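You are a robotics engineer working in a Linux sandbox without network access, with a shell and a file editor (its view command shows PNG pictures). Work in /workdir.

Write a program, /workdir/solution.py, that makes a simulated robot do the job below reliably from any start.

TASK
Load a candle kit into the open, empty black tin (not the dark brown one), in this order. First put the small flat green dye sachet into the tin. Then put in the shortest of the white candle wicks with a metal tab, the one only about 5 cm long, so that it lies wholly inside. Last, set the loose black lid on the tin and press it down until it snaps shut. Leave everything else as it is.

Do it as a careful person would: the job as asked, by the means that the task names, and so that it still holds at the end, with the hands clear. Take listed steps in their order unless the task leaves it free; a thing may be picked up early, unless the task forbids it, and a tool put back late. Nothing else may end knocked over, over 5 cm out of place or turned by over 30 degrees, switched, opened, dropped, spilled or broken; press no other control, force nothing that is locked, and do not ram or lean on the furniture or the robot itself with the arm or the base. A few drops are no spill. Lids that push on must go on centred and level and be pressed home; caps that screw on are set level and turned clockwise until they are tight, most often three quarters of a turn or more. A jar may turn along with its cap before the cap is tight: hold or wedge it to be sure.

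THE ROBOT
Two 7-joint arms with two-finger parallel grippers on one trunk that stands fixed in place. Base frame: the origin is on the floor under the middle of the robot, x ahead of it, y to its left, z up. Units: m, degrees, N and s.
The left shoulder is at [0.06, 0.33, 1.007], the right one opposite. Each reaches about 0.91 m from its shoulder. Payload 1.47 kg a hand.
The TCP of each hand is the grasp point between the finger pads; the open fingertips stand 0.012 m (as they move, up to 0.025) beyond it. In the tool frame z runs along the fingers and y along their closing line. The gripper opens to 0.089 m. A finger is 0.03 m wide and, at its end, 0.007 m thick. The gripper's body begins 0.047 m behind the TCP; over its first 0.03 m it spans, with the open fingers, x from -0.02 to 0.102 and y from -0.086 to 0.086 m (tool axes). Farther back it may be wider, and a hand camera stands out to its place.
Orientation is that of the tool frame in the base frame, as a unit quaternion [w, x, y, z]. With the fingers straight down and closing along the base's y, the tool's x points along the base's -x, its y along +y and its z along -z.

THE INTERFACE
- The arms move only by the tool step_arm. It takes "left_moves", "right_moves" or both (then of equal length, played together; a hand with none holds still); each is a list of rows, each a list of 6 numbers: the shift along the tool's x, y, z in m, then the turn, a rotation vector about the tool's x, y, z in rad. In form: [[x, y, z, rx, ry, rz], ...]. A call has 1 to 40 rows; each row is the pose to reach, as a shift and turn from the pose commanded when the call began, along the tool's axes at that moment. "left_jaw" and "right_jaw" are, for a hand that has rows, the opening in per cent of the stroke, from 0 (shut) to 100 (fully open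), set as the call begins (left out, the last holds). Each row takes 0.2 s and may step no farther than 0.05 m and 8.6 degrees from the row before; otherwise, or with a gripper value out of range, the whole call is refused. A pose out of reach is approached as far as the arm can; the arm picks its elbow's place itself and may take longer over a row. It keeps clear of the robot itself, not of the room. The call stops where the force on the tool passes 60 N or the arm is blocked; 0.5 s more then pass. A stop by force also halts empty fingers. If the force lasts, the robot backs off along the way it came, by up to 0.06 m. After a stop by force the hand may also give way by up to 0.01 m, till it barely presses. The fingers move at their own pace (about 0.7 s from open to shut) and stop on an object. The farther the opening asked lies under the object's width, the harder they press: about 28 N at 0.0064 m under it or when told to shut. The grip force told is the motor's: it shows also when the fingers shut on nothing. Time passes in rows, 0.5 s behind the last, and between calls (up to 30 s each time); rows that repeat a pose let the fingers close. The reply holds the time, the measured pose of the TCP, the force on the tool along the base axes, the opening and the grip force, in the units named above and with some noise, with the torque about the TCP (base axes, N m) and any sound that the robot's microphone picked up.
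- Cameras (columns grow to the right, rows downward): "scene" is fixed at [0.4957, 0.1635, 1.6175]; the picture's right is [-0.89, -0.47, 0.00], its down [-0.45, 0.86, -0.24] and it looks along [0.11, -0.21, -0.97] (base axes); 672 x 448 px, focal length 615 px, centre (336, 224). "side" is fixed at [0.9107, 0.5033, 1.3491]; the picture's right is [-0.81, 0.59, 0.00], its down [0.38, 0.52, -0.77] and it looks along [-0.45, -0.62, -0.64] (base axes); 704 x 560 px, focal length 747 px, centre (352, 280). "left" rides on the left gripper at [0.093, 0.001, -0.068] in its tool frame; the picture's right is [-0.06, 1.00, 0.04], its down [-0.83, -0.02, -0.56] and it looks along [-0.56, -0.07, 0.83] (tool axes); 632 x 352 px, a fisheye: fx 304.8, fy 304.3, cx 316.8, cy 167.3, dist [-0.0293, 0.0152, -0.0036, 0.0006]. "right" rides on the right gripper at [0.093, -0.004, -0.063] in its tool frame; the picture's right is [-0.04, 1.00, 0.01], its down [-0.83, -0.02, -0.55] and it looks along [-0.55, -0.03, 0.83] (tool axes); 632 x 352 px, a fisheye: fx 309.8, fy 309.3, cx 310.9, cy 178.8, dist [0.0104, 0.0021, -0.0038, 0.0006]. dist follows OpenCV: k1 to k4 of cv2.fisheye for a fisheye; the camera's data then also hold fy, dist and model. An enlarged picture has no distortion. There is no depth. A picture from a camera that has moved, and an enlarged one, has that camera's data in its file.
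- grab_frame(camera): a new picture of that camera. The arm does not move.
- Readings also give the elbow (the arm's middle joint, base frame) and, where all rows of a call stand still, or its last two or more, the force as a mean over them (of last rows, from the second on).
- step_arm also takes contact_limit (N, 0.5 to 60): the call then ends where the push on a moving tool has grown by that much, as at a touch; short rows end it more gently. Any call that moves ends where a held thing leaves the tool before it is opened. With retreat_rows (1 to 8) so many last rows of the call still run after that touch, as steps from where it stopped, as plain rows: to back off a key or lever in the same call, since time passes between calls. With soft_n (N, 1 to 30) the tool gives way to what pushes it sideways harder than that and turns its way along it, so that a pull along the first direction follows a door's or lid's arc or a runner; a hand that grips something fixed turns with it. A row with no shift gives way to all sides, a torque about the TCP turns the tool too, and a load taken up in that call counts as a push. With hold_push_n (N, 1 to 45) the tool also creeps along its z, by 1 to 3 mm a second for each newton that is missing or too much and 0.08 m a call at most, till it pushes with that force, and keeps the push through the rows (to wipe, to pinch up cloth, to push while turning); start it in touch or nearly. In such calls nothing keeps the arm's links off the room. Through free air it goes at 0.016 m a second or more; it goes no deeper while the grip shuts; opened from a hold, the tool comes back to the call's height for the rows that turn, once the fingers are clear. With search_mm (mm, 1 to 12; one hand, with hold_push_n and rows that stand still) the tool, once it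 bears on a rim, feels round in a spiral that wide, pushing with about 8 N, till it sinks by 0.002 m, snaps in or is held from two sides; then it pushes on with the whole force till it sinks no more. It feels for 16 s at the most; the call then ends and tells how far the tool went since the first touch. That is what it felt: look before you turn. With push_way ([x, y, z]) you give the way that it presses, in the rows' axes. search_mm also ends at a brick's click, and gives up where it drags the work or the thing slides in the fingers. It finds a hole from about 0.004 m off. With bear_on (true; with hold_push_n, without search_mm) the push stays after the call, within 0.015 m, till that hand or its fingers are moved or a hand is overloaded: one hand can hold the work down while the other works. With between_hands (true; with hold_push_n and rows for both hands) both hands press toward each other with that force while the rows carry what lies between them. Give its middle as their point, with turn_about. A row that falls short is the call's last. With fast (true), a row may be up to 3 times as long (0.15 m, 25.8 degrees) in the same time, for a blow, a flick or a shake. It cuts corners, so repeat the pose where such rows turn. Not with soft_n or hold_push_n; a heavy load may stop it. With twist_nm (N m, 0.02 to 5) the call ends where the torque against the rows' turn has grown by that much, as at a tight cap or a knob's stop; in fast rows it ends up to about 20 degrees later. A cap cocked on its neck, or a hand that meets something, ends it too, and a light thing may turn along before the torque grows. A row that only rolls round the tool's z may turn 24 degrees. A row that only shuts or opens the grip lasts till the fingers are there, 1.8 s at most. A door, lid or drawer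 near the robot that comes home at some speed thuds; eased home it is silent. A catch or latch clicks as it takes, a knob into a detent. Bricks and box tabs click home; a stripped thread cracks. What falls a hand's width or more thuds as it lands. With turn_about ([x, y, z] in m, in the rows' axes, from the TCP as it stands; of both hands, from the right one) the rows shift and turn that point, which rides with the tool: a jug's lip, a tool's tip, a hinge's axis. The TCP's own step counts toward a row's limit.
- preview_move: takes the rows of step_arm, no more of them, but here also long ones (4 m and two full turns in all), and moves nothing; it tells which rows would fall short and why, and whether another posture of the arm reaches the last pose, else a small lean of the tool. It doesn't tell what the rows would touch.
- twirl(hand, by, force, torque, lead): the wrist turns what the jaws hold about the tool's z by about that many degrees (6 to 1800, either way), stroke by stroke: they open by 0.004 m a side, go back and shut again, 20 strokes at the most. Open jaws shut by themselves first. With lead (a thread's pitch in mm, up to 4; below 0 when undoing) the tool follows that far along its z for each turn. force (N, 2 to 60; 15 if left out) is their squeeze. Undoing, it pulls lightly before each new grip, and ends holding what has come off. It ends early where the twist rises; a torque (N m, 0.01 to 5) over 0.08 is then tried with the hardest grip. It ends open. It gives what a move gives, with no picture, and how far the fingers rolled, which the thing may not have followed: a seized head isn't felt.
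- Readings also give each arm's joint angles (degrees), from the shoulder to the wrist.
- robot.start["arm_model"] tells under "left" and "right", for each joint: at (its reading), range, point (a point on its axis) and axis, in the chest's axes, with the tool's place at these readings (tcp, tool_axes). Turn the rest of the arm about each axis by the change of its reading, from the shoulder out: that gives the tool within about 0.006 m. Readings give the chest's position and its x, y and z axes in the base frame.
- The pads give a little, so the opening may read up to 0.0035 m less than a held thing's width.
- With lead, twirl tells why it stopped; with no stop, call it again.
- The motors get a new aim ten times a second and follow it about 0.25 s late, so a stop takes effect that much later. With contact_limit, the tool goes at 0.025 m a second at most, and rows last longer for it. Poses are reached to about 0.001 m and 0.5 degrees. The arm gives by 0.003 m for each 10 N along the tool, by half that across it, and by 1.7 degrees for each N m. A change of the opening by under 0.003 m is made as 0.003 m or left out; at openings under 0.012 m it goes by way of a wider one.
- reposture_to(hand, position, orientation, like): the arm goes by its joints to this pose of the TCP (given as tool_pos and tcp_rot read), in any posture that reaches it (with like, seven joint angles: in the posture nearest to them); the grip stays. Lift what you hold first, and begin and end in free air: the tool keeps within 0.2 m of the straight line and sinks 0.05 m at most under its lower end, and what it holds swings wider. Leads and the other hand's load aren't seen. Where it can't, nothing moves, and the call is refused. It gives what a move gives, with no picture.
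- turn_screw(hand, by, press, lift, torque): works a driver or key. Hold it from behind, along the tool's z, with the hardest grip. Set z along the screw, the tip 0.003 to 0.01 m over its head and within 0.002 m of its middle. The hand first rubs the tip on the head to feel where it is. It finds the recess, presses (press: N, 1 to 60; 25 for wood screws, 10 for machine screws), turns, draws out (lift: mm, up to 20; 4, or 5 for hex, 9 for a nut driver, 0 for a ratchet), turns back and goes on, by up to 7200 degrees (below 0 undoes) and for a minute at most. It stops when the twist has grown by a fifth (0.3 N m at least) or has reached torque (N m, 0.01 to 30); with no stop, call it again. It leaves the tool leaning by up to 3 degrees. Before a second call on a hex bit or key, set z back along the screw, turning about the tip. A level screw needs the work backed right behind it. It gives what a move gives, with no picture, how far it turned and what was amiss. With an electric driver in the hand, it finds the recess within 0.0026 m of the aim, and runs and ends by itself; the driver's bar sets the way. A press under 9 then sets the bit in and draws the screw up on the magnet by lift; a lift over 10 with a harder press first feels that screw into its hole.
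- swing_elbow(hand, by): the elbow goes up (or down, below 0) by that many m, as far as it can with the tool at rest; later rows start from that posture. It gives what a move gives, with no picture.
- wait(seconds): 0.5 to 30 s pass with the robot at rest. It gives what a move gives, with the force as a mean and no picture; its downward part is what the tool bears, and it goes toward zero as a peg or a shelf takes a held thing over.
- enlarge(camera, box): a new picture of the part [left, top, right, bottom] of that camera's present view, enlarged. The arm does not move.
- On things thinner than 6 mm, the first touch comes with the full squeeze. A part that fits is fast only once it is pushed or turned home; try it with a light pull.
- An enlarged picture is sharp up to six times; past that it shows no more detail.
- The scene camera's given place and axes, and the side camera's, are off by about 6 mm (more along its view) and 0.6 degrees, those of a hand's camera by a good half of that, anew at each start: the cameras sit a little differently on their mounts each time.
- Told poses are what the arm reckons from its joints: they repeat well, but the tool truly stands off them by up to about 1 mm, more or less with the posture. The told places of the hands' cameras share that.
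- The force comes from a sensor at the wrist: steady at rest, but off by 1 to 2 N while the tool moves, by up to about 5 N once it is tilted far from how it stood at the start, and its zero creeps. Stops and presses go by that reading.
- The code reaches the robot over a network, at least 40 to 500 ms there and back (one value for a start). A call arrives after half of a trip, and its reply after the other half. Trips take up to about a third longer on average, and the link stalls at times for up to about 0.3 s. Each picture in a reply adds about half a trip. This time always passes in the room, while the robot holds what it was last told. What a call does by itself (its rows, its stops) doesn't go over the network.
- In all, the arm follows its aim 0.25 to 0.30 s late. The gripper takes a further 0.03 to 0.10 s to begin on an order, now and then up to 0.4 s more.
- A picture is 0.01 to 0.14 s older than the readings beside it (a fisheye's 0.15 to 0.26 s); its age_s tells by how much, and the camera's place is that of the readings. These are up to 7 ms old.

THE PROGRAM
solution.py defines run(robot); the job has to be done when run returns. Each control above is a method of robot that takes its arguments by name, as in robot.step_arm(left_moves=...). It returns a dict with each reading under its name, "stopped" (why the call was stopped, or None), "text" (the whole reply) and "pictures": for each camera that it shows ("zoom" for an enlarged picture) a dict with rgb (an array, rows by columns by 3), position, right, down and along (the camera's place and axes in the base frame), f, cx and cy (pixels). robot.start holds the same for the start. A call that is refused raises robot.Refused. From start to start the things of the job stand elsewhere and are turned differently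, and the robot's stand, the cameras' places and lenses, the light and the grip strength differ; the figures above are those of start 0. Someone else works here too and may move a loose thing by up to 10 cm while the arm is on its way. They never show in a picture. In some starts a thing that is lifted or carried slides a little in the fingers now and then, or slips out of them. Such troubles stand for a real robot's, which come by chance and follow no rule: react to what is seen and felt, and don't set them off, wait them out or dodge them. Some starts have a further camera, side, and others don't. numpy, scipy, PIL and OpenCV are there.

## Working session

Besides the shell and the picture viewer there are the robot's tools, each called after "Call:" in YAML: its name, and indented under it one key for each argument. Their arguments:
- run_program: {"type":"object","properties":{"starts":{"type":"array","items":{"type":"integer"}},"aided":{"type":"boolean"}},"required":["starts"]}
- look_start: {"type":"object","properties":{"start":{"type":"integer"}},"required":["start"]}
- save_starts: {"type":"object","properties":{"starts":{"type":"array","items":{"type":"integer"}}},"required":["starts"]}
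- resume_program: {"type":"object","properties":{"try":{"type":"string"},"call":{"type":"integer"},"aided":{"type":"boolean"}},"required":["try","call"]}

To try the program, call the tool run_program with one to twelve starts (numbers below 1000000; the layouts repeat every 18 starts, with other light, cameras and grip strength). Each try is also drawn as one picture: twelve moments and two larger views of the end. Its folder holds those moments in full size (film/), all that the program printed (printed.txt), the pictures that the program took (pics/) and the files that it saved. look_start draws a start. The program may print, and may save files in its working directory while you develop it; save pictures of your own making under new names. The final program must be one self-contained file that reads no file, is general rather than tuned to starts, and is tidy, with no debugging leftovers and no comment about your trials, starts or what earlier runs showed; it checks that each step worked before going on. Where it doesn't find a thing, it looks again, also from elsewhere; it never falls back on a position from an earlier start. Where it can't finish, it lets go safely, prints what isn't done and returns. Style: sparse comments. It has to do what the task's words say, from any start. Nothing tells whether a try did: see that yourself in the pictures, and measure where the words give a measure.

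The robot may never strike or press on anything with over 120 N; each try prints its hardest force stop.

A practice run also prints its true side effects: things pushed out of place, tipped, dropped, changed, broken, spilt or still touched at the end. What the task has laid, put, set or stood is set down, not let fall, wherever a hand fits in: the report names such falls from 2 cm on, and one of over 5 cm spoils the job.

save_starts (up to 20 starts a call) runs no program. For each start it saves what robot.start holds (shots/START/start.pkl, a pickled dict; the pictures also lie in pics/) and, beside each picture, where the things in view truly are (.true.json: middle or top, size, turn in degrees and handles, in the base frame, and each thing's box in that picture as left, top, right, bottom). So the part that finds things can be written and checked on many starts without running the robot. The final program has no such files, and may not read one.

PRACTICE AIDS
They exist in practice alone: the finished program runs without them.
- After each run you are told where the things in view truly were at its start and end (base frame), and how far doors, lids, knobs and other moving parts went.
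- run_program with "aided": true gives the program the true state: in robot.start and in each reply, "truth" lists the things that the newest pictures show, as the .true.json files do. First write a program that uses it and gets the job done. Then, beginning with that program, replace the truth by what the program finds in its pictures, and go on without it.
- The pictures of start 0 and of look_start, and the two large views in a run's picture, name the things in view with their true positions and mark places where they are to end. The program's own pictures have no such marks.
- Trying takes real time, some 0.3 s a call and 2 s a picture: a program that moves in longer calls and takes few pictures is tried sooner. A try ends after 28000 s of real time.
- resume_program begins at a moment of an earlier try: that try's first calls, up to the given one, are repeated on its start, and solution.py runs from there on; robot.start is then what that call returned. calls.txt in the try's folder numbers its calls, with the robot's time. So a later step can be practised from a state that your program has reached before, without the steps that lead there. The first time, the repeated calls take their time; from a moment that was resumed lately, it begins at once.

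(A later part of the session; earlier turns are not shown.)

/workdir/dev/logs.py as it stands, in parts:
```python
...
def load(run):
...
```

View /workdir/pics/m1.png

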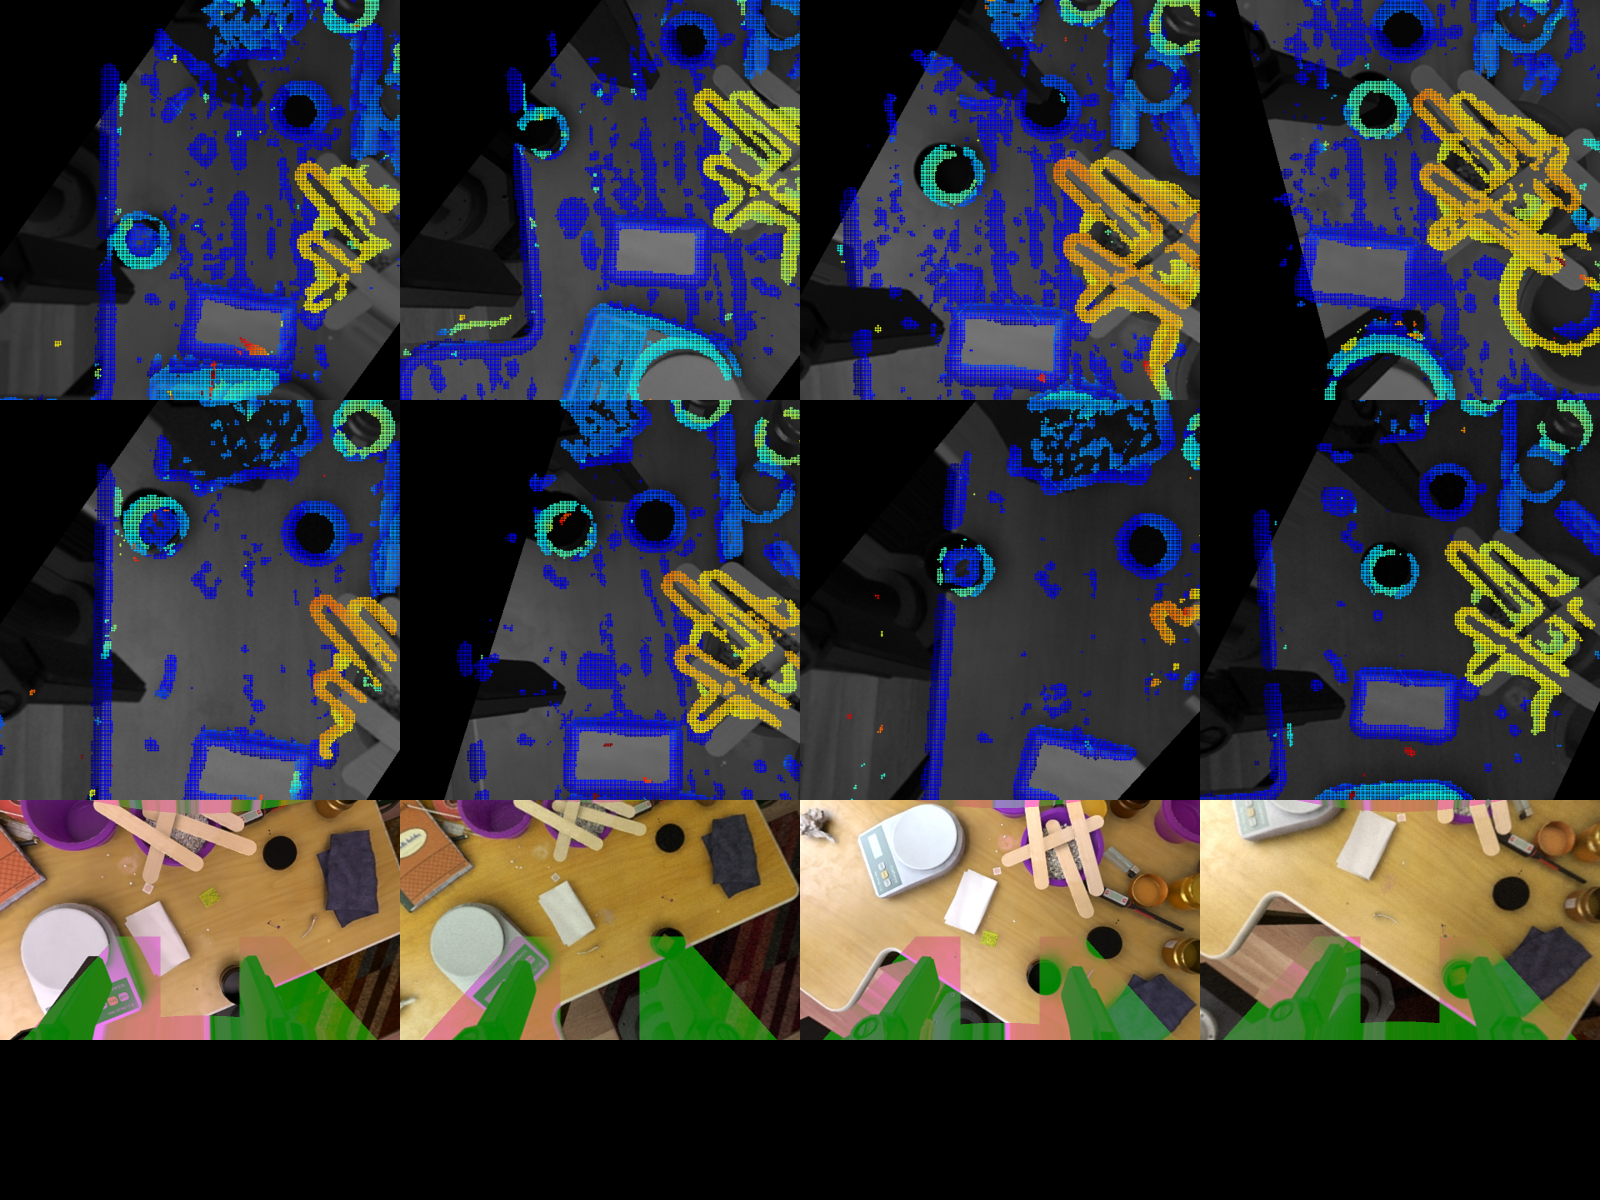

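```bash
cd /workdir; ls; ls dev; cat dev/base.py; cat dev/rec.py
```

```text
dev
mont.py
pics
runs
shots
solution.py
start0
base.py
collect.py
common.py
data.py
events.py
logs.py
mounts.pkl
mounts2.pkl
pr.sh
rec.py
t.py
t1.py
t2.py
t3.py
t4.py
t5.py
tl.py
vis.py
import numpy as np, pickle
from scipy.spatial.transform import Rotation as Rot
from scipy.optimize import least_squares

def quat_R(q): return Rot.from_quat([q[1],q[2],q[3],q[0]]).as_matrix()
def R_quat(R):
    q=Rot.from_matrix(R).as_quat(); return [float(q[3]),float(q[0]),float(q[1]),float(q[2])]
def rot(ax,deg): return Rot.from_euler(ax,deg,degrees=True).as_matrix()
def down(yaw=0,tilt=0):
    "camera side (tool x) toward yaw; tilt>0: fingers point toward yaw"
    return rot('z',yaw)@np.diag([1.,-1,-1])@rot('y',tilt)
class Arm:
    def __init__(s,robot,h):
        s.robot,s.h=robot,h; s.r=robot.start; s.sync(); s.m=robot.start['arm_model'][h]; s.chest=np.array(robot.start['chest position'])
        s.sh=s.chest+s.m['point'][0]
    def fk(s,q):
        R=np.eye(3);t=np.zeros(3)
        for a,p,d in zip(s.m['axis'],s.m['point'],np.radians(np.array(q)-s.m['at'])):
            Q=Rot.from_rotvec(np.array(a)*d).as_matrix(); t=t+R@(p-Q@p); R=R@Q
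        return R@s.m['tcp']+t+s.chest, R@np.array(s.m['tool_axes']).T
    def az(s,p): return np.degrees(np.arctan2(p[1]-s.sh[1],p[0]-s.sh[0]))
    def ik(s,p,R):
        q0=np.array([s.az(p)*s.m['axis'][0][2],30,0,90,0,60,0.])
        def f(q):
            P,Q=s.fk(q); return np.r_[(P-p)*10,Rot.from_matrix(Q@R.T).as_rotvec(),q[2]*1e-3]
        lo,hi=np.array(s.m['range']).T
        o=least_squares(f,q0,bounds=(lo,hi)); return o.x,np.abs(o.fun).max()
    def sync(s):
        s.p=np.array(s.r[s.h+'_tool_pos']); s.R=quat_R(s.r[s.h+'_tcp_rot'])
    def log(s,tag):
        r,h=s.r,s.h
        extra=[l for l in r['text'].split('\n') if not l.startswith(('left_','right_','chest','clock')) and 'joints allow' not in l]
        print(tag,'t',r['clock'],'p',r[h+'_tool_pos'],'F',r.get(h+'_mean force',r[h+'_force']),'T',r[h+'_torque'],'w',r[h+'_gripper_width'],r[h+'_grip_force'],[e[:150] for e in extra])
    def posture(s,p,R):
        q,e=s.ik(np.array(p),R); print('ik',q.round(1),e)
        s.r=s.robot.reposture_to(hand=s.h,position=[float(x) for x in p],orientation=R_quat(R),like=[float(x) for x in q]); s.p,s.R=np.array(p,float),R; s.log('REPOSTURE')
    def go(s,p=None,R=None,jaw=None,step=0.03,hold=0,**kw):
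        p=s.p if p is None else np.array(p,float); R=s.R if R is None else R
        d=s.R.T@(p-s.p); w=Rot.from_matrix(s.R.T@R).as_rotvec()
        n=int(max(1,np.ceil(np.linalg.norm(d)/step),np.ceil(np.degrees(np.linalg.norm(w))/8)))
        rows=[[float(x) for x in np.r_[d,w]*k/n] for k in range(1,n+1)]; rows+=[rows[-1]]*hold
        a={s.h+'_moves':rows}
        if jaw is not None: a[s.h+'_jaw']=jaw
        s.r=s.robot.step_arm(**a,**kw); s.p,s.R=p,R
        s.log(f'GO {p.round(4)} {jaw} {kw}')
        if s.r['stopped'] or 'out of reach' in s.r['text'] or kw: s.sync()
        return s.r
def truth(r): return {t['name']:t for t in r['truth']}
S,W,TIN,LID='green dye sachet','very short tabbed candle wick','black tin','black tin lid'

def ext(w): return float(np.interp(w,[0,.0129,.0269,.036,.0448,.0619,.0759,.0889],[.0241,.0248,.0248,.0244,.0235,.0204,.0169,.0121]))
def pc(w): return float(np.clip(w/0.0889*100,0,100))
def wrap(a,period): return (a+period/2)%period-period/2
def show(robot,*names,box=(216,150,416,350)):
    r=robot.enlarge(camera='right',box=list(box)); T=truth(r)
    for n in names: print('    ',T.get(n))
    return T

class Recorder:
    def __init__(s, robot):
        s._r = robot; s.start = robot.start; s.Refused = robot.Refused; s.log = [('start', {}, s._strip(robot.start), None)]; s.tag = None
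        s.T = {t['name']: t for t in robot.start.get('truth', [])}
    def _strip(s, r):
        r = dict(r)
        if r.get('pictures'):
            import cv2
            r['pictures'] = {k: dict(v, rgb=cv2.imencode('.png', v['rgb'])[1]) for k, v in r['pictures'].items()}
        return r
    def __getattr__(s, n):
        def f(**kw):
            r = getattr(s._r, n)(**kw)
            s.T.update({t['name']: t for t in r.get('truth', [])})
            s.log.append((n, kw, s._strip(r), s.tag)); return r
        return f
    def save(s):
        import pickle
        pickle.dump(s.log, open('log.pkl', 'wb'))
```

```bash
cd /workdir; cat dev/collect.py
```

```text
up=lambda d:np.array([0,0,d])
def slack(a,p,R):
    d=p-0.247*R[:,2]-a.sh; al=d@R[:,2]
    return 0.649-np.hypot(al,np.linalg.norm(d-al*R[:,2])-0.076)
def setup(a):
    c=a.robot.start['pictures'][a.h]; a.c=c
    a.ct=a.R.T@(np.array(c['position'])-a.p); a.cR=np.array([c['right'],c['down'],c['along']])@a.R
def ready(a,z):
    sg=np.sign(a.sh[1]); p=np.array([0.38,0.40*sg,z]); R=down(a.az(p))
    a.r=a.robot.reposture_to(hand=a.h,position=p.tolist(),orientation=R_quat(R),like=[-12,-30,0,135,0,74,0]); a.p,a.R=p,R; a.log('READY')
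def zoom(a,P,rad,tag):
    v=a.cR@(a.R.T@(P-a.p)-a.ct); n=np.linalg.norm(v); th=np.arccos(v[2]/n)
    u=v[:2]/np.linalg.norm(v[:2])*th*a.c['f']+[a.c['cx'],a.c['cy']]
    h=min(176,np.arctan(rad/n)*a.c['f']); u=np.clip(u,h,np.array([632,352])-h)
    a.robot.tag=tag
    return a.robot.enlarge(camera=a.h,box=[int(x) for x in np.r_[u-h,u+h].round()])
def over(a,P,h,yaw,tilt,**kw):
    R=down(yaw,tilt); p=P+up(h)-R@a.ct
    a.go(p,R,step=0.045,hold=4,**kw)
def job(robot):
    T=robot.T; z0,zt=T[TIN]['foot_top_z']; ht=zt-z0
    at=lambda n:np.r_[T[n]['centre'][:2],z0]
    A={h:Arm(robot,h) for h in('left','right')}
    for a in A.values(): setup(a); a.scanned=False
    zs=min(a.p[2] for a in A.values())
    for a in A.values(): ready(a,a.p[2])
    robot.tag='scene'; c=robot.grab_frame(camera='scene')['pictures']['scene']
    mid=(at(TIN)+at(S)+at(W))/3
    v=np.array([c['right'],c['down'],c['along']])@(mid-c['position']); u=v[:2]/v[2]*c['f']+[c['cx'],c['cy']]
    h=0.25/v[2]*c['f']; u=np.clip(u,h,np.array([672,448])-h)
    robot.tag='scenezoom'; robot.enlarge(camera='scene',box=[int(x) for x in np.r_[u-h,u+h]])
    best=lambda n:min(A.values(),key=lambda a:max(np.linalg.norm((at(m)-a.sh)[:2]) for m in (n,TIN))-(0.05 if a.h=='right' else 0))
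    cur=[None]
    def use(a):
        if cur[0] not in (None,a):
            b=cur[0]; b.go(np.r_[b.p[:2],zs-0.05]-rot('z',b.az(b.p))[:,0]*0.08,step=0.045); ready(b,zs)
        cur[0]=a
        if a is None or a.scanned: return a
        a.scanned=True
        c=np.mean([at(n) for n in [n for n in (S,W) if best(n) is a]+[TIN]],0)
        az=a.az(c); Z=rot('z',az)
        c=c+Z@[0.07 if a.h=='right' else 0.03,0,0]
        H=zs+0.06-z0
        for k,(du,dv,dy,t) in enumerate([(0,.09,70,15),(0,.07,0,34),(-.08,0,0,42),(.05,0,0,34),(0,-.07,0,34),(0,-.09,-70,15)]):
            P=c+Z@[du,dv,0]; R=down(az+dy,t)
            while slack(a,P+up(H)-R@a.ct,R)<0.02: P=P-Z[:,0]*0.01
            over(a,P,H,az+dy,t)
            robot.tag=f'scan{k}'; robot.grab_frame(camera=a.h)
            robot.tag=f'scanz{k}'; robot.enlarge(camera=a.h,box=[140,0,492,352])
        return a
    def look(a,n,tag='',jaw=100):
        for k in range(3):
            P=at(n); over(a,P,0.23,a.az(P),28,jaw=jaw); zoom(a,P,0.06,'look '+n+tag)
            if np.linalg.norm(P-at(n))<0.005: break
            print('MOVED',n,P,at(n))
    def touch(a,g):
        a.go(g-up(0.006),step=0.001,contact_limit=2); return a.p[2]
    inside=lambda n:np.linalg.norm(at(n)-at(TIN))<0.02
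    held=lambda n:T[n]['centre'][2]>z0+0.03
    for tries in range(3):
        a=use(best(S)); look(a,TIN); look(a,S)
        w=T[S]['size'][0]; c=at(S); yaw=a.az(c)+wrap(T[S]['yaw']+90-a.az(c),180)
        R=down(yaw,25); K=np.array([-0.012,0,ext(w)]); g=c-R@K; print('slack',slack(a,g,R))
        a.go(g-R[:,2]*0.11,R,jaw=pc(w+0.009))
        a.go(g+up(0.008),hold=2); zc=touch(a,g)
        a.go([g[0],g[1],zc-0.002],hold=1); a.go(jaw=pc(0.4*w),hold=4)
        a.go(g+up(ht+0.010),step=0.008,hold=2); zoom(a,a.p+R@K,0.04,'held '+S); print('   ',T[S])
        if not held(S): a.go(a.p-R[:,2]*0.06); continue
        g=at(TIN)-R@K
        if slack(a,g,R)<0.01: R=down(a.az(g),25); g=at(TIN)-R@K
        a.go(g+up(ht+0.010)-rot('z',yaw)[:,0]*0.03,R,step=0.02,hold=3); zoom(a,at(TIN)+up(ht),0.07,'near '+S); print('   ',T[S])
        g=at(TIN)-R@K
        a.go(g+up(ht+0.010),hold=2); zoom(a,at(TIN)+up(ht),0.06,'above '+S)
        a.go(g+up(ht-0.001),step=0.002,contact_limit=3); a.go(jaw=pc(w+0.002),hold=4); a.go(a.p+up(0.02)); a.go(a.p-R[:,2]*0.06)
        look(a,TIN,' with sachet'); print('   ',T[S])
        if inside(S): break
    for tries in range(3):
        b=cur[0]; a=use(best(W))
        if a is not b: look(a,TIN)
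        look(a,W); c=at(W); yaw=a.az(c)+wrap(T[W]['yaw']-a.az(c),180)
        R=down(yaw); K=np.array([0,0,ext(0.01)]); g=c-R@K; print('slack',slack(a,g,R))
        a.go(g-R[:,2]*0.11,R,jaw=pc(0.024))
        a.go(g+up(0.012),hold=2); zoom(a,c,0.04,'pre '+W); zc=touch(a,g)
        a.go([g[0],g[1],zc+0.0005],hold=1); a.go(jaw=0,hold=4)
        a.go(g+up(ht+0.012),step=0.008,hold=2); zoom(a,a.p+R@K,0.04,'held '+W); print('   ',T[W])
        if not held(W): a.go(a.p-R[:,2]*0.06); continue
        R=down(a.az(at(TIN)),14); u=rot('z',a.az(at(TIN)))[:,0]; g=at(TIN)-R@K; print('slack',slack(a,g,R))
        a.go(g+up(ht+0.014)-u*0.03,R,step=0.02,hold=3); zoom(a,at(TIN)+up(ht),0.07,'near '+W); print('   ',T[W])
        K=R.T@(T[W]['centre']-a.p); print('K',K); K[2]=ext(0.01); K[1]=0; g=at(TIN)-R@K
        if not held(W): a.go(a.p-R[:,2]*0.06); continue
        a.go(g+up(ht+0.012)+u*0.004,hold=2); zoom(a,at(TIN)+up(ht),0.06,'above '+W)
        a.go(g+up(ht)+u*0.004,step=0.002,contact_limit=3)
        a.go(g+up(ht-0.003)-u*0.001,step=0.002,contact_limit=3)
        a.go(g+up(ht-0.014)-u*0.001,step=0.002,contact_limit=3)
        a.go(g+up(0.006),step=0.002,contact_limit=3); print('   ',T[W],T[TIN])
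        a.go(a.p+up(0.002)); a.go(jaw=pc(0.013),hold=4); a.go(a.p+up(0.04),step=0.005); a.go(a.p-R[:,2]*0.06)
        look(a,TIN,' with wick'); print('   ',T[W],T[TIN])
        if inside(W): break
    a=use(A['right'])
    for tries in range(3):
        look(a,LID); c=at(LID); D=T[LID]['size'][1]
        R=down(a.az(c),28); K=np.array([-0.008,0,ext(D)]); g=c-R@K; g[2]=z0+0.0015-(R@[-0.015,0,ext(D)])[2]; print('slack',slack(a,g,R))
        a.go(g-R[:,2]*0.1,R,jaw=pc(D+0.014)); a.go(g+up(0.016)); a.go(g,step=0.003,contact_limit=3); a.go(g,hold=2); zoom(a,c,0.055,'pre '+LID)
        a.go(jaw=pc(D-0.007),hold=5); zoom(a,c,0.055,'shut '+LID)
        a.go(g+up(ht+0.008)-rot('z',a.az(c))[:,0]*0.02,step=0.008,hold=2); zoom(a,np.array(T[LID]['centre']),0.055,'held '+LID); print('   ',T[LID])
        if not held(LID): a.go(a.p-R[:,2]*0.06); continue
        K=R.T@(T[LID]['centre']-a.p); zl=T[LID]['centre'][2]-z0
        R=down(a.az(at(TIN)),28); u=rot('z',a.az(at(TIN)))[:,0]
        a.go(at(TIN)+up(zl)-R@K-u*0.078,R,step=0.02,hold=3); zoom(a,at(TIN)+up(ht),0.05,'near '+LID); zoom(a,np.array(T[LID]['centre']),0.055,'held2 '+LID); print('   ',T[LID])
        if not held(LID): a.go(a.p-R[:,2]*0.06); continue
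        a.go(a.p+at(TIN)-at(LID),step=0.02,hold=3); zoom(a,np.array(T[LID]['centre']),0.055,'above '+LID); print('   ',T[LID],T[TIN])
        a.go(a.p-up(0.025),step=0.001,contact_limit=5); print('   ',T[LID],T[TIN])
        a.go(jaw=pc(D+0.014),hold=4); a.go(a.p+up(0.02)); a.go(a.p-R[:,2]*0.06); look(a,TIN,' with lid')
        for t in range(0,30,2):
            R=down(a.az(at(TIN)),t); g=at(TIN)+up(ht)-R@[-0.015 if t else 0,0,ext(0)]
            if slack(a,g,R)>0.02: break
        a.go(g-R[:,2]*0.07,R,jaw=0); a.go(g+up(0.015),hold=2); a.go(g,step=0.001,contact_limit=3)
        for F in (10,20,30,45):
            r=a.go(hold=10,hold_push_n=F,push_way=(R.T@[0,0,-1]).tolist())
            if 'snap' in r['text']: break
        print('   ',T[LID],T[TIN])
        a.go(g+up(0.05),R,step=0.005,hold=3); a.sync(); a.go(a.p-R[:,2]*0.04); look(a,TIN,' shut'); print('   ',T[LID],T[TIN])
        break
    use(None)
def run(robot):
    r=Recorder(robot)
    try: job(r)
    finally: r.save(); print(' '*3000)
```

```bash
cd /workdir; cat dev/vis.py; cat dev/logs.py dev/data.py dev/common.py
```

```text
import itertools

import cv2
import numpy as np
from scipy import ndimage, sparse
from scipy.optimize import least_squares
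from scipy.spatial.transform import Rotation


def unit(v):
    return v / np.linalg.norm(v, axis=-1, keepdims=True)


class View:
    """An undistorted picture with its camera; `mount` corrects the camera's told pose."""

    def __init__(self, picture, mount=np.zeros(6)):
        self.picture, self.rgb, self.f = picture, picture["rgb"], picture["f"]
        self.centre = np.array([picture["cx"], picture["cy"]]) - 0.5
        told = Rotation.from_matrix([picture[k] for k in ("right", "down", "along")])
        self.axes = (Rotation.from_rotvec(mount[3:]) * told).as_matrix()
        self.pos = picture["position"] + mount[:3] @ self.axes

    def project(self, points):
        v = (points - self.pos) @ self.axes.T
        return v[..., :2] / np.maximum(v[..., 2:], 1e-3) * self.f + self.centre

    def rays(self, pixels):
        v = (pixels - self.centre) / self.f
        return unit(np.concatenate([v, np.ones_like(v[..., :1])], -1) @ self.axes)

    def on_plane(self, pixels, z):
        rays = self.rays(pixels)
        return self.pos + rays * (z - self.pos[2]) / rays[..., 2:]

    def sample(self, points, image=None):
        image = (self.rgb if image is None else image).astype(np.float32)
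        return cv2.remap(image, self.project(points).astype(np.float32), None, cv2.INTER_LINEAR,
                         borderValue=(np.nan,) * 4)


def tracks(pictures):
    """Features seen in three or more pictures: picture index, pixel and track number of each sighting."""
    sift = cv2.SIFT_create(1200, contrastThreshold=0.012, enable_precise_upscale=True)
    found = [sift.detectAndCompute(cv2.cvtColor(p["rgb"], cv2.COLOR_RGB2GRAY), None) for p in pictures]
    pixel = np.concatenate([cv2.KeyPoint_convert(keys) for keys, _ in found])
    owner = np.concatenate([np.full(len(keys), i) for i, (keys, _) in enumerate(found)])
    first, views, links = np.searchsorted(owner, range(len(found))), [View(p) for p in pictures], []
    for i, j in itertools.combinations(range(len(found)), 2):
        pairs = cv2.BFMatcher().knnMatch(found[i][1], found[j][1], k=2)
        a, b = np.array([(m.queryIdx + first[i], m.trainIdx + first[j]) for m, n in pairs
                         if m.distance < 0.75 * n.distance], int).reshape(-1, 2).T
        normal = np.cross(views[i].rays(pixel[a]), views[j].rays(pixel[b]))
        good = (np.abs(unit(normal) @ (views[i].pos - views[j].pos)) < 0.015) & (np.linalg.norm(pixel[a] - pixel[b], axis=1) > 3)
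        links.append(np.c_[a, b][good])
    links = np.concatenate(links)
    graph = sparse.coo_matrix((np.ones(len(links)), links.T), (len(pixel),) * 2)
    track = sparse.csgraph.connected_components(graph, directed=False)[1]
    seen_in = np.bincount(np.unique(np.c_[track, owner], axis=0)[:, 0])
    keep = seen_in[track] >= 3
    return owner[keep], pixel[keep], np.unique(track[keep], return_inverse=True)[1]


def calibrate(pictures):
    """The mounting error of a hand camera, and the points that its pictures agree on."""
    owner, pixel, track = tracks(pictures)
    spread = np.r_[[0.003] * 3, [0.006] * 3]

    def triangulate(mount):
        origin, ray = np.zeros((2, len(pixel), 3))
        for i, picture in enumerate(pictures):
            view = View(picture, mount)
            origin[owner == i], ray[owner == i] = view.pos, view.rays(pixel[owner == i])
        across = np.eye(3) - ray[:, :, None] * ray[:, None, :]
        a, b = np.tile(1e-9 * np.eye(3), (track.max() + 1, 1, 1)), np.zeros((track.max() + 1, 3, 1))
        np.add.at(a, track, across)
        np.add.at(b, track, across @ origin[..., None])
        points = np.linalg.solve(a, b)[..., 0]
        return points, (across @ unit(points[track] - origin)[..., None])[..., 0]

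    mount, use = np.zeros(6), np.ones(len(track), bool)
    for limit in (0.03, 0.006, 0.003):
        points, miss = triangulate(mount)
        good = ndimage.maximum(np.linalg.norm(miss, axis=1), track, np.arange(len(points))) < limit
        use = good[track]
        mount = spread * least_squares(lambda x: np.r_[triangulate(x * spread)[1][use].ravel() / 0.002, x],
                                       mount / spread, loss="soft_l1").x
    return mount, triangulate(mount)[0][good]


def grid(low, high, cell, z):
    x, y = np.meshgrid(np.arange(low[0], high[0], cell), np.arange(low[1], high[1], cell))
    return np.dstack([x, y, np.full_like(x, z)])


def blur(image, sigma):
    return cv2.GaussianBlur(image, (0, 0), sigma)


class Plan:
    """A view redrawn to scale on a level plane: columns run along x, rows along y."""

    def __init__(self, view, z, cell):
        rows, columns = view.rgb.shape[:2]
        corners = view.on_plane(np.array([[0, 0], [columns, 0], [0, rows], [columns, rows]]), z)[:, :2]
        self.low = np.maximum(corners.min(0), view.pos[:2] - 600 * cell)
        self.z, self.cell = z, cell
        rgb = view.sample(grid(self.low, np.minimum(corners.max(0), view.pos[:2] + 600 * cell), cell, z))
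        self.seen = np.isfinite(rgb[..., 0])
        self.rgb = np.nan_to_num(rgb)

    def point(self, pixel):
        xy = self.low + self.cell * np.asarray(pixel, float)
        return np.concatenate([xy, np.full_like(xy[..., :1], self.z)], -1)


def find_discs(view, z):
    """Middles of black discs of the tin's or lid's size, best first."""
    plan = Plan(view, z, 0.0015)
    value = plan.rgb.max(2)
    around = cv2.dilate(cv2.medianBlur(value.astype(np.uint8), 15), np.ones((55, 55))) + 1.0
    black = np.clip((0.36 - value / around) / 0.12, 0, 1) * plan.seen
    other = (1 - black) * plan.seen * (value > 30)
    distance = np.hypot(*np.mgrid[-32:33, -32:33]) * plan.cell

    def share(image, inner, outer):
        ring = ((distance >= inner) & (distance < outer)).astype(np.float32)
        return cv2.filter2D(image.astype(np.float32), -1, ring / ring.sum(), borderType=cv2.BORDER_CONSTANT)

    score = np.max([share(black, r - 0.012, r - 0.001) ** 2 * share(other, r + 0.002, r + 0.007)
                    for r in np.arange(0.025, 0.041, 0.0015)], 0)
    found = []
    while score.max() > 0.3:
        row, column = np.unravel_index(score.argmax(), score.shape)
        m = np.hypot(*(np.indices(score.shape) - np.array([row, column])[:, None, None])) * plan.cell < 0.026
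        found.append((plan.point([column, row]), score.max(), np.median(plan.rgb[m], 0), around[row, column]))
        cv2.circle(score, (int(column), int(row)), 32, 0, -1)
    return found


def beyond_outline(view, rays, profile, base, radius, axis=np.array([0, 0, 1.0])):
    """How far each ray passes outside a round body, given as (radius, height) circles in units of its radius."""
    reach = rays / (rays @ axis)[..., None]
    gaps = []
    for size, height in profile:
        middle = base + axis * height * radius - view.pos
        gaps.append(np.linalg.norm(reach * (middle @ axis) - middle, axis=-1) - size * radius)
    return np.min(gaps, 0)


def fit_round(view, profile, base, radius, spread, band=0.008):
    """Fits a black round body to its outline. `spread` says how far x, y, z, radius and lean may be off."""
    top = base + [0, 0, profile[-1][1] * radius]
    step = 0.5 * np.linalg.norm(top - view.pos) / view.f
    angle = np.linspace(0, 2 * np.pi, 120, endpoint=False)
    out = np.c_[np.cos(angle), np.sin(angle), 0 * angle]
    points = top + out[:, None] * np.arange(radius - band - 0.008, radius + band + 0.012, step)[:, None]
    rays = unit(points - view.pos)
    rise = np.nan_to_num(ndimage.gaussian_filter1d(view.sample(points, view.rgb.max(2)), 2, axis=1, order=1))
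    spread = np.r_[spread, spread[-1]]

    def body(x):
        d = x * spread
        return base + d[:3], radius + d[3], unit(np.r_[d[4:], 1])

    x, each = np.zeros(6), np.arange(len(angle))
    for width in (band, band / 2, max(0.0015, 4 * step)):
        near = rise * (np.abs(beyond_outline(view, rays, profile, *body(x))) < width)
        edge = rays[each, near.argmax(1)][near.max(1) > 3]
        scale = max(width / 8, step)
        x = least_squares(lambda x: np.r_[beyond_outline(view, edge, profile, *body(x)) / scale, x], x, loss="cauchy").x
    miss = beyond_outline(view, edge, profile, *body(x))
    ok = np.abs(miss) < max(0.0005, 2 * step)
    return *body(x), ok.sum() / len(angle), edge[ok], miss[ok].std()


def relief(views, middle, heights):
    """Points on the edges and markings that the views agree on, swept over the given heights."""
    details = []
    for view in views:
        image = np.log(view.rgb.astype(np.float32) + 25)
        detail = blur(image, 0.8) - blur(image, 2.5)
        detail /= np.sqrt(blur((detail ** 2).sum(2), 4) + 0.012 ** 2)[..., None]
        detail[fingers_in(view)] = np.nan
        details.append(detail)
    points, agreement = grid(middle - 0.26, middle + 0.26, 0.0013, 0), []
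    for points[..., 2] in heights:
        samples = np.array([view.sample(points, detail) for view, detail in zip(views, details)])
        count = np.isfinite(samples[..., 0]).sum(0)
        samples[~np.isfinite(samples)] = 0
        own = np.einsum("vijc,vijc->ij", samples, samples)
        total = samples.sum(0)
        shared = np.einsum("ijc,ijc->ij", total, total) - own
        agreement.append(blur(shared, 2.5)[::2, ::2] / ((count - 1).clip(2) * (blur(own, 2.5) + 0.15 * count.clip(4)))[::2, ::2])
    agreement = np.array(agreement)
    level, row, column = np.nonzero((agreement > 0.45) & (agreement >= ndimage.maximum_filter1d(agreement, 15, axis=0)))
    return np.c_[points[2 * row, 2 * column, :2], heights[level]]


def fingers_in(view):
    rows, columns = np.indices(view.rgb.shape[:2])
    across, below = np.abs(columns - view.centre[0]) / view.f, (rows - view.centre[1]) / view.f
    return (below > 0.15) & (across > 0.25)


def undistort(picture):
    if "dist" not in picture:
        return picture
    lens = np.array([[picture["f"], 0, picture["cx"] - 0.5], [0, picture["fy"], picture["cy"] - 0.5], [0, 0, 1]])
    flat = np.array([[330.0, 0, 399.5], [0, 330, 239.5], [0, 0, 1]])
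    maps = cv2.fisheye.initUndistortRectifyMap(lens, np.array(picture["dist"], float), np.eye(3), flat, (800, 480), cv2.CV_32FC1)
    rgb = cv2.remap(picture["rgb"], *maps, cv2.INTER_CUBIC, borderMode=cv2.BORDER_REPLICATE)
    rows, columns = np.indices(rgb.shape[:2])
    across, below = np.abs(columns - 399.5) / 330, (rows - 239.5) / 330
    fingers = (below > 0.1) & (across > 0.24) & (across < 0.42 + 0.9 * below)
    hidden = fingers | (maps[1] < 0) | (maps[1] > len(picture["rgb"]) - 1)
    return dict(picture, rgb=rgb, f=330.0, cx=400, cy=240, hidden=hidden)


def fingers_in(view):
    return view.picture["hidden"]
import pickle,glob,cv2,numpy as np,sys
def load(run):
    L=pickle.load(open(f'/workdir/runs/{run}/log.pkl','rb')); T={}
    out=[]; last={}
    for n,kw,r,tag in L:
        T=dict(T); T.update({t['name']:t for t in r.get('truth',[])})
        for v in (r.get('pictures') or {}).values(): v['rgb']=cv2.imdecode(v['rgb'],1)
        r={**last,**r}; last={k:v for k,v in r.items() if k.startswith(('left_','right_','clock'))}
        out.append(dict(call=n,kw=kw,r=r,tag=(tag or '').replace('very short tabbed candle ','').replace('green dye ','').replace('black tin lid','lid').replace('black ',''),T=T,pic=next(iter(r['pictures'].values())) if r.get('pictures') else None))
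    return out
def sheet(ims,out,cols,w,labels=None):
    ims=[cv2.resize(m if m.ndim==3 else np.dstack([m]*3),(w,int(m.shape[0]*w/m.shape[1])),interpolation=cv2.INTER_AREA) for m in ims]
    H=max(m.shape[0] for m in ims); rows=(len(ims)+cols-1)//cols
    o=np.zeros((rows*H,cols*w,3),np.uint8)
    for i,m in enumerate(ims):
        m=np.ascontiguousarray(m[...,::-1].astype(np.uint8))
        if labels: cv2.putText(m,str(labels[i]),(3,14),0,0.45,(0,0,0),3); cv2.putText(m,str(labels[i]),(3,14),0,0.45,(0,255,255),1)
        o[i//cols*H:i//cols*H+m.shape[0],i%cols*w:i%cols*w+w]=m
    cv2.imwrite('/workdir/pics/'+out,o)
if __name__=='__main__':
    L=[e for e in load(sys.argv[1])[1:] if e['pic'] and not e['tag'].startswith('sc')]
    sheet([e['pic']['rgb'] for e in L],'m1.png',6,320,[e['tag'] for e in L])
from logs import *
from base import S,W,TIN,LID,quat_R,wrap
import common,os,time
np.set_printoptions(precision=2,suppress=True,linewidth=190)
RUNS=sorted(map(os.path.basename,glob.glob('/workdir/runs/01[345]_*')),key=lambda r:int(r[-2:]))
M=pickle.load(open('/workdir/dev/mounts.pkl','rb'))
import pickle,json,glob,numpy as np,cv2
def load(i):
    s=pickle.load(open(f'/workdir/shots/{i}/start.pkl','rb'))
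    T={}
    for f in glob.glob(f'/workdir/shots/{i}/pics/*.true.json'):
        for t in json.load(open(f))['things']: T[t['name']]=t
    return s,T
```

```bash
cd /workdir; python dev/logs.py 015_start50; ls start0/pics; python - <<'E'
import sys; sys.path.insert(0,'dev')
from data import *
L=load('015_start50')
print(L[0]['r'].keys())
for k,v in L[0]['T'].items(): print(v)
for e in L[:12]: print(e['call'],e['tag'],None if e['pic'] is None else (e['pic']['rgb'].shape,e['pic']['f'],[k for k in e['pic']]))
print(L[5]['r']['text'])
E
```

```text
000_left.json
000_left.png
000_right.json
000_right.png
000_scene.json
000_scene.png
000_side.json
000_side.png
dict_keys(['stopped', 'text', 'clock', 'left_tool_pos', 'left_tcp_rot', 'left_force', 'left_torque', 'left_gripper_width', 'left_grip_force', 'left_joint angles', 'left_elbow', 'right_tool_pos', 'right_tcp_rot', 'right_force', 'right_torque', 'right_gripper_width', 'right_grip_force', 'right_joint angles', 'right_elbow', 'chest position', 'chest axes', 'truth', 'pictures', 'arm_model'])
{'name': 'green dye sachet', 'centre': [0.579, 0.173, 0.796], 'size': [0.037, 0.032, 0.002], 'yaw': 142.0, 'tilt': 0, 'foot_top_z': [0.795, 0.797]}
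{'name': 'black tin', 'centre': [0.56, -0.106, 0.814], 'size': [0.07, 0.07, 0.039], 'yaw': -73.0, 'tilt': 0, 'foot_top_z': [0.795, 0.833]}
{'name': 'very short tabbed candle wick', 'centre': [0.573, 0.087, 0.799], 'size': [0.053, 0.013, 0.013], 'yaw': -75.0, 'tilt': 8, 'foot_top_z': [0.789, 0.808]}
{'name': 'dark blue rag', 'centre': [0.665, -0.227, 0.802], 'corners': [[0.768, -0.222, 0.797], [0.563, -0.172, 0.798], [0.566, -0.257, 0.804], [0.746, -0.299, 0.803]], 'top_z': 0.816, 'own_corners': [[0.563, -0.172, 0.798], [0.612, -0.15, 0.799], [0.768, -0.222, 0.797], [0.737, -0.175, 0.798]], 'lies_open': 0.55}
{'name': 'white paper serviette', 'centre': [0.68, 0.217, 0.797], 'corners': [[0.753, 0.187, 0.802], [0.745, 0.265, 0.796], [0.604, 0.243, 0.795], [0.621, 0.165, 0.797]], 'top_z': 0.803, 'own_corners': [[0.604, 0.243, 0.795], [0.611, 0.251, 0.796], [0.745, 0.265, 0.796], [0.735, 0.271, 0.796]], 'lies_open': 0.53}
start  ((448, 672, 3), 545.5, ['position', 'right', 'down', 'along', 'f', 'cx', 'cy', 'age_s', 'rgb'])
reposture_to  None
reposture_to  None
grab_frame scene ((448, 672, 3), 545.5, ['position', 'right', 'down', 'along', 'f', 'cx', 'cy', 'age_s', 'rgb'])
enlarge scenezoom ((448, 672, 3), 820.0, ['position', 'right', 'down', 'along', 'f', 'cx', 'cy', 'age_s', 'rgb'])
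step_arm scenezoom None
grab_frame scan0 ((352, 632, 3), 324.3, ['position', 'right', 'down', 'along', 'f', 'cx', 'cy', 'fy', 'dist', 'model', 'age_s', 'rgb'])
enlarge scanz0 ((632, 632, 3), 448.2, ['position', 'right', 'down', 'along', 'f', 'cx', 'cy', 'age_s', 'rgb'])
step_arm scanz0 None
grab_frame scan1 ((352, 632, 3), 324.3, ['position', 'right', 'down', 'along', 'f', 'cx', 'cy', 'fy', 'dist', 'model', 'age_s', 'rgb'])
enlarge scanz1 ((632, 632, 3), 448.2, ['position', 'right', 'down', 'along', 'f', 'cx', 'cy', 'age_s', 'rgb'])
step_arm scanz1 None
clock: 12.1
left_tool_pos: [0.591, 0.0505, 1.0655]
left_tcp_rot: [-0.045, 0.932, 0.339, 0.122]
left_force: [-0.1, 0.0, 0.2]
left_mean force: [0.0, -0.15, 0.39]
left_torque: [0.0, -0.01, 0.01]
left_gripper_width: 0.0888
left_grip_force: 0.1
left_joint angles: [10.6, 23.6, 30.9, 74.8, -26.8, 82.5, 82.1]
left_elbow: [0.2111, 0.2739, 1.2569]
right_tool_pos: [0.38, -0.3997, 1.0981]
right_tcp_rot: [0.001, 0.994, -0.108, 0.0]
right_force: [-0.1, -0.4, -0.2]
right_mean force: [-0.11, -0.42, -0.2]
right_torque: [0.06, -0.02, 0.0]
right_gripper_width: 0.0888
right_grip_force: 0.1
right_joint angles: [-11.5, -28.8, -0.5, 122.4, -0.3, 86.4, 0.4]
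right_elbow: [-0.0328, -0.3121, 1.289]
left joints allow a turn about the tool's z of: [270.0, -100.0]
chest position: [0.0001, 0.0, 1.007]
chest axes: [[1.0, 0.0, 0.0], [0.0, 1.0, 0.0], [0.0, 0.0, 1.0]]
```

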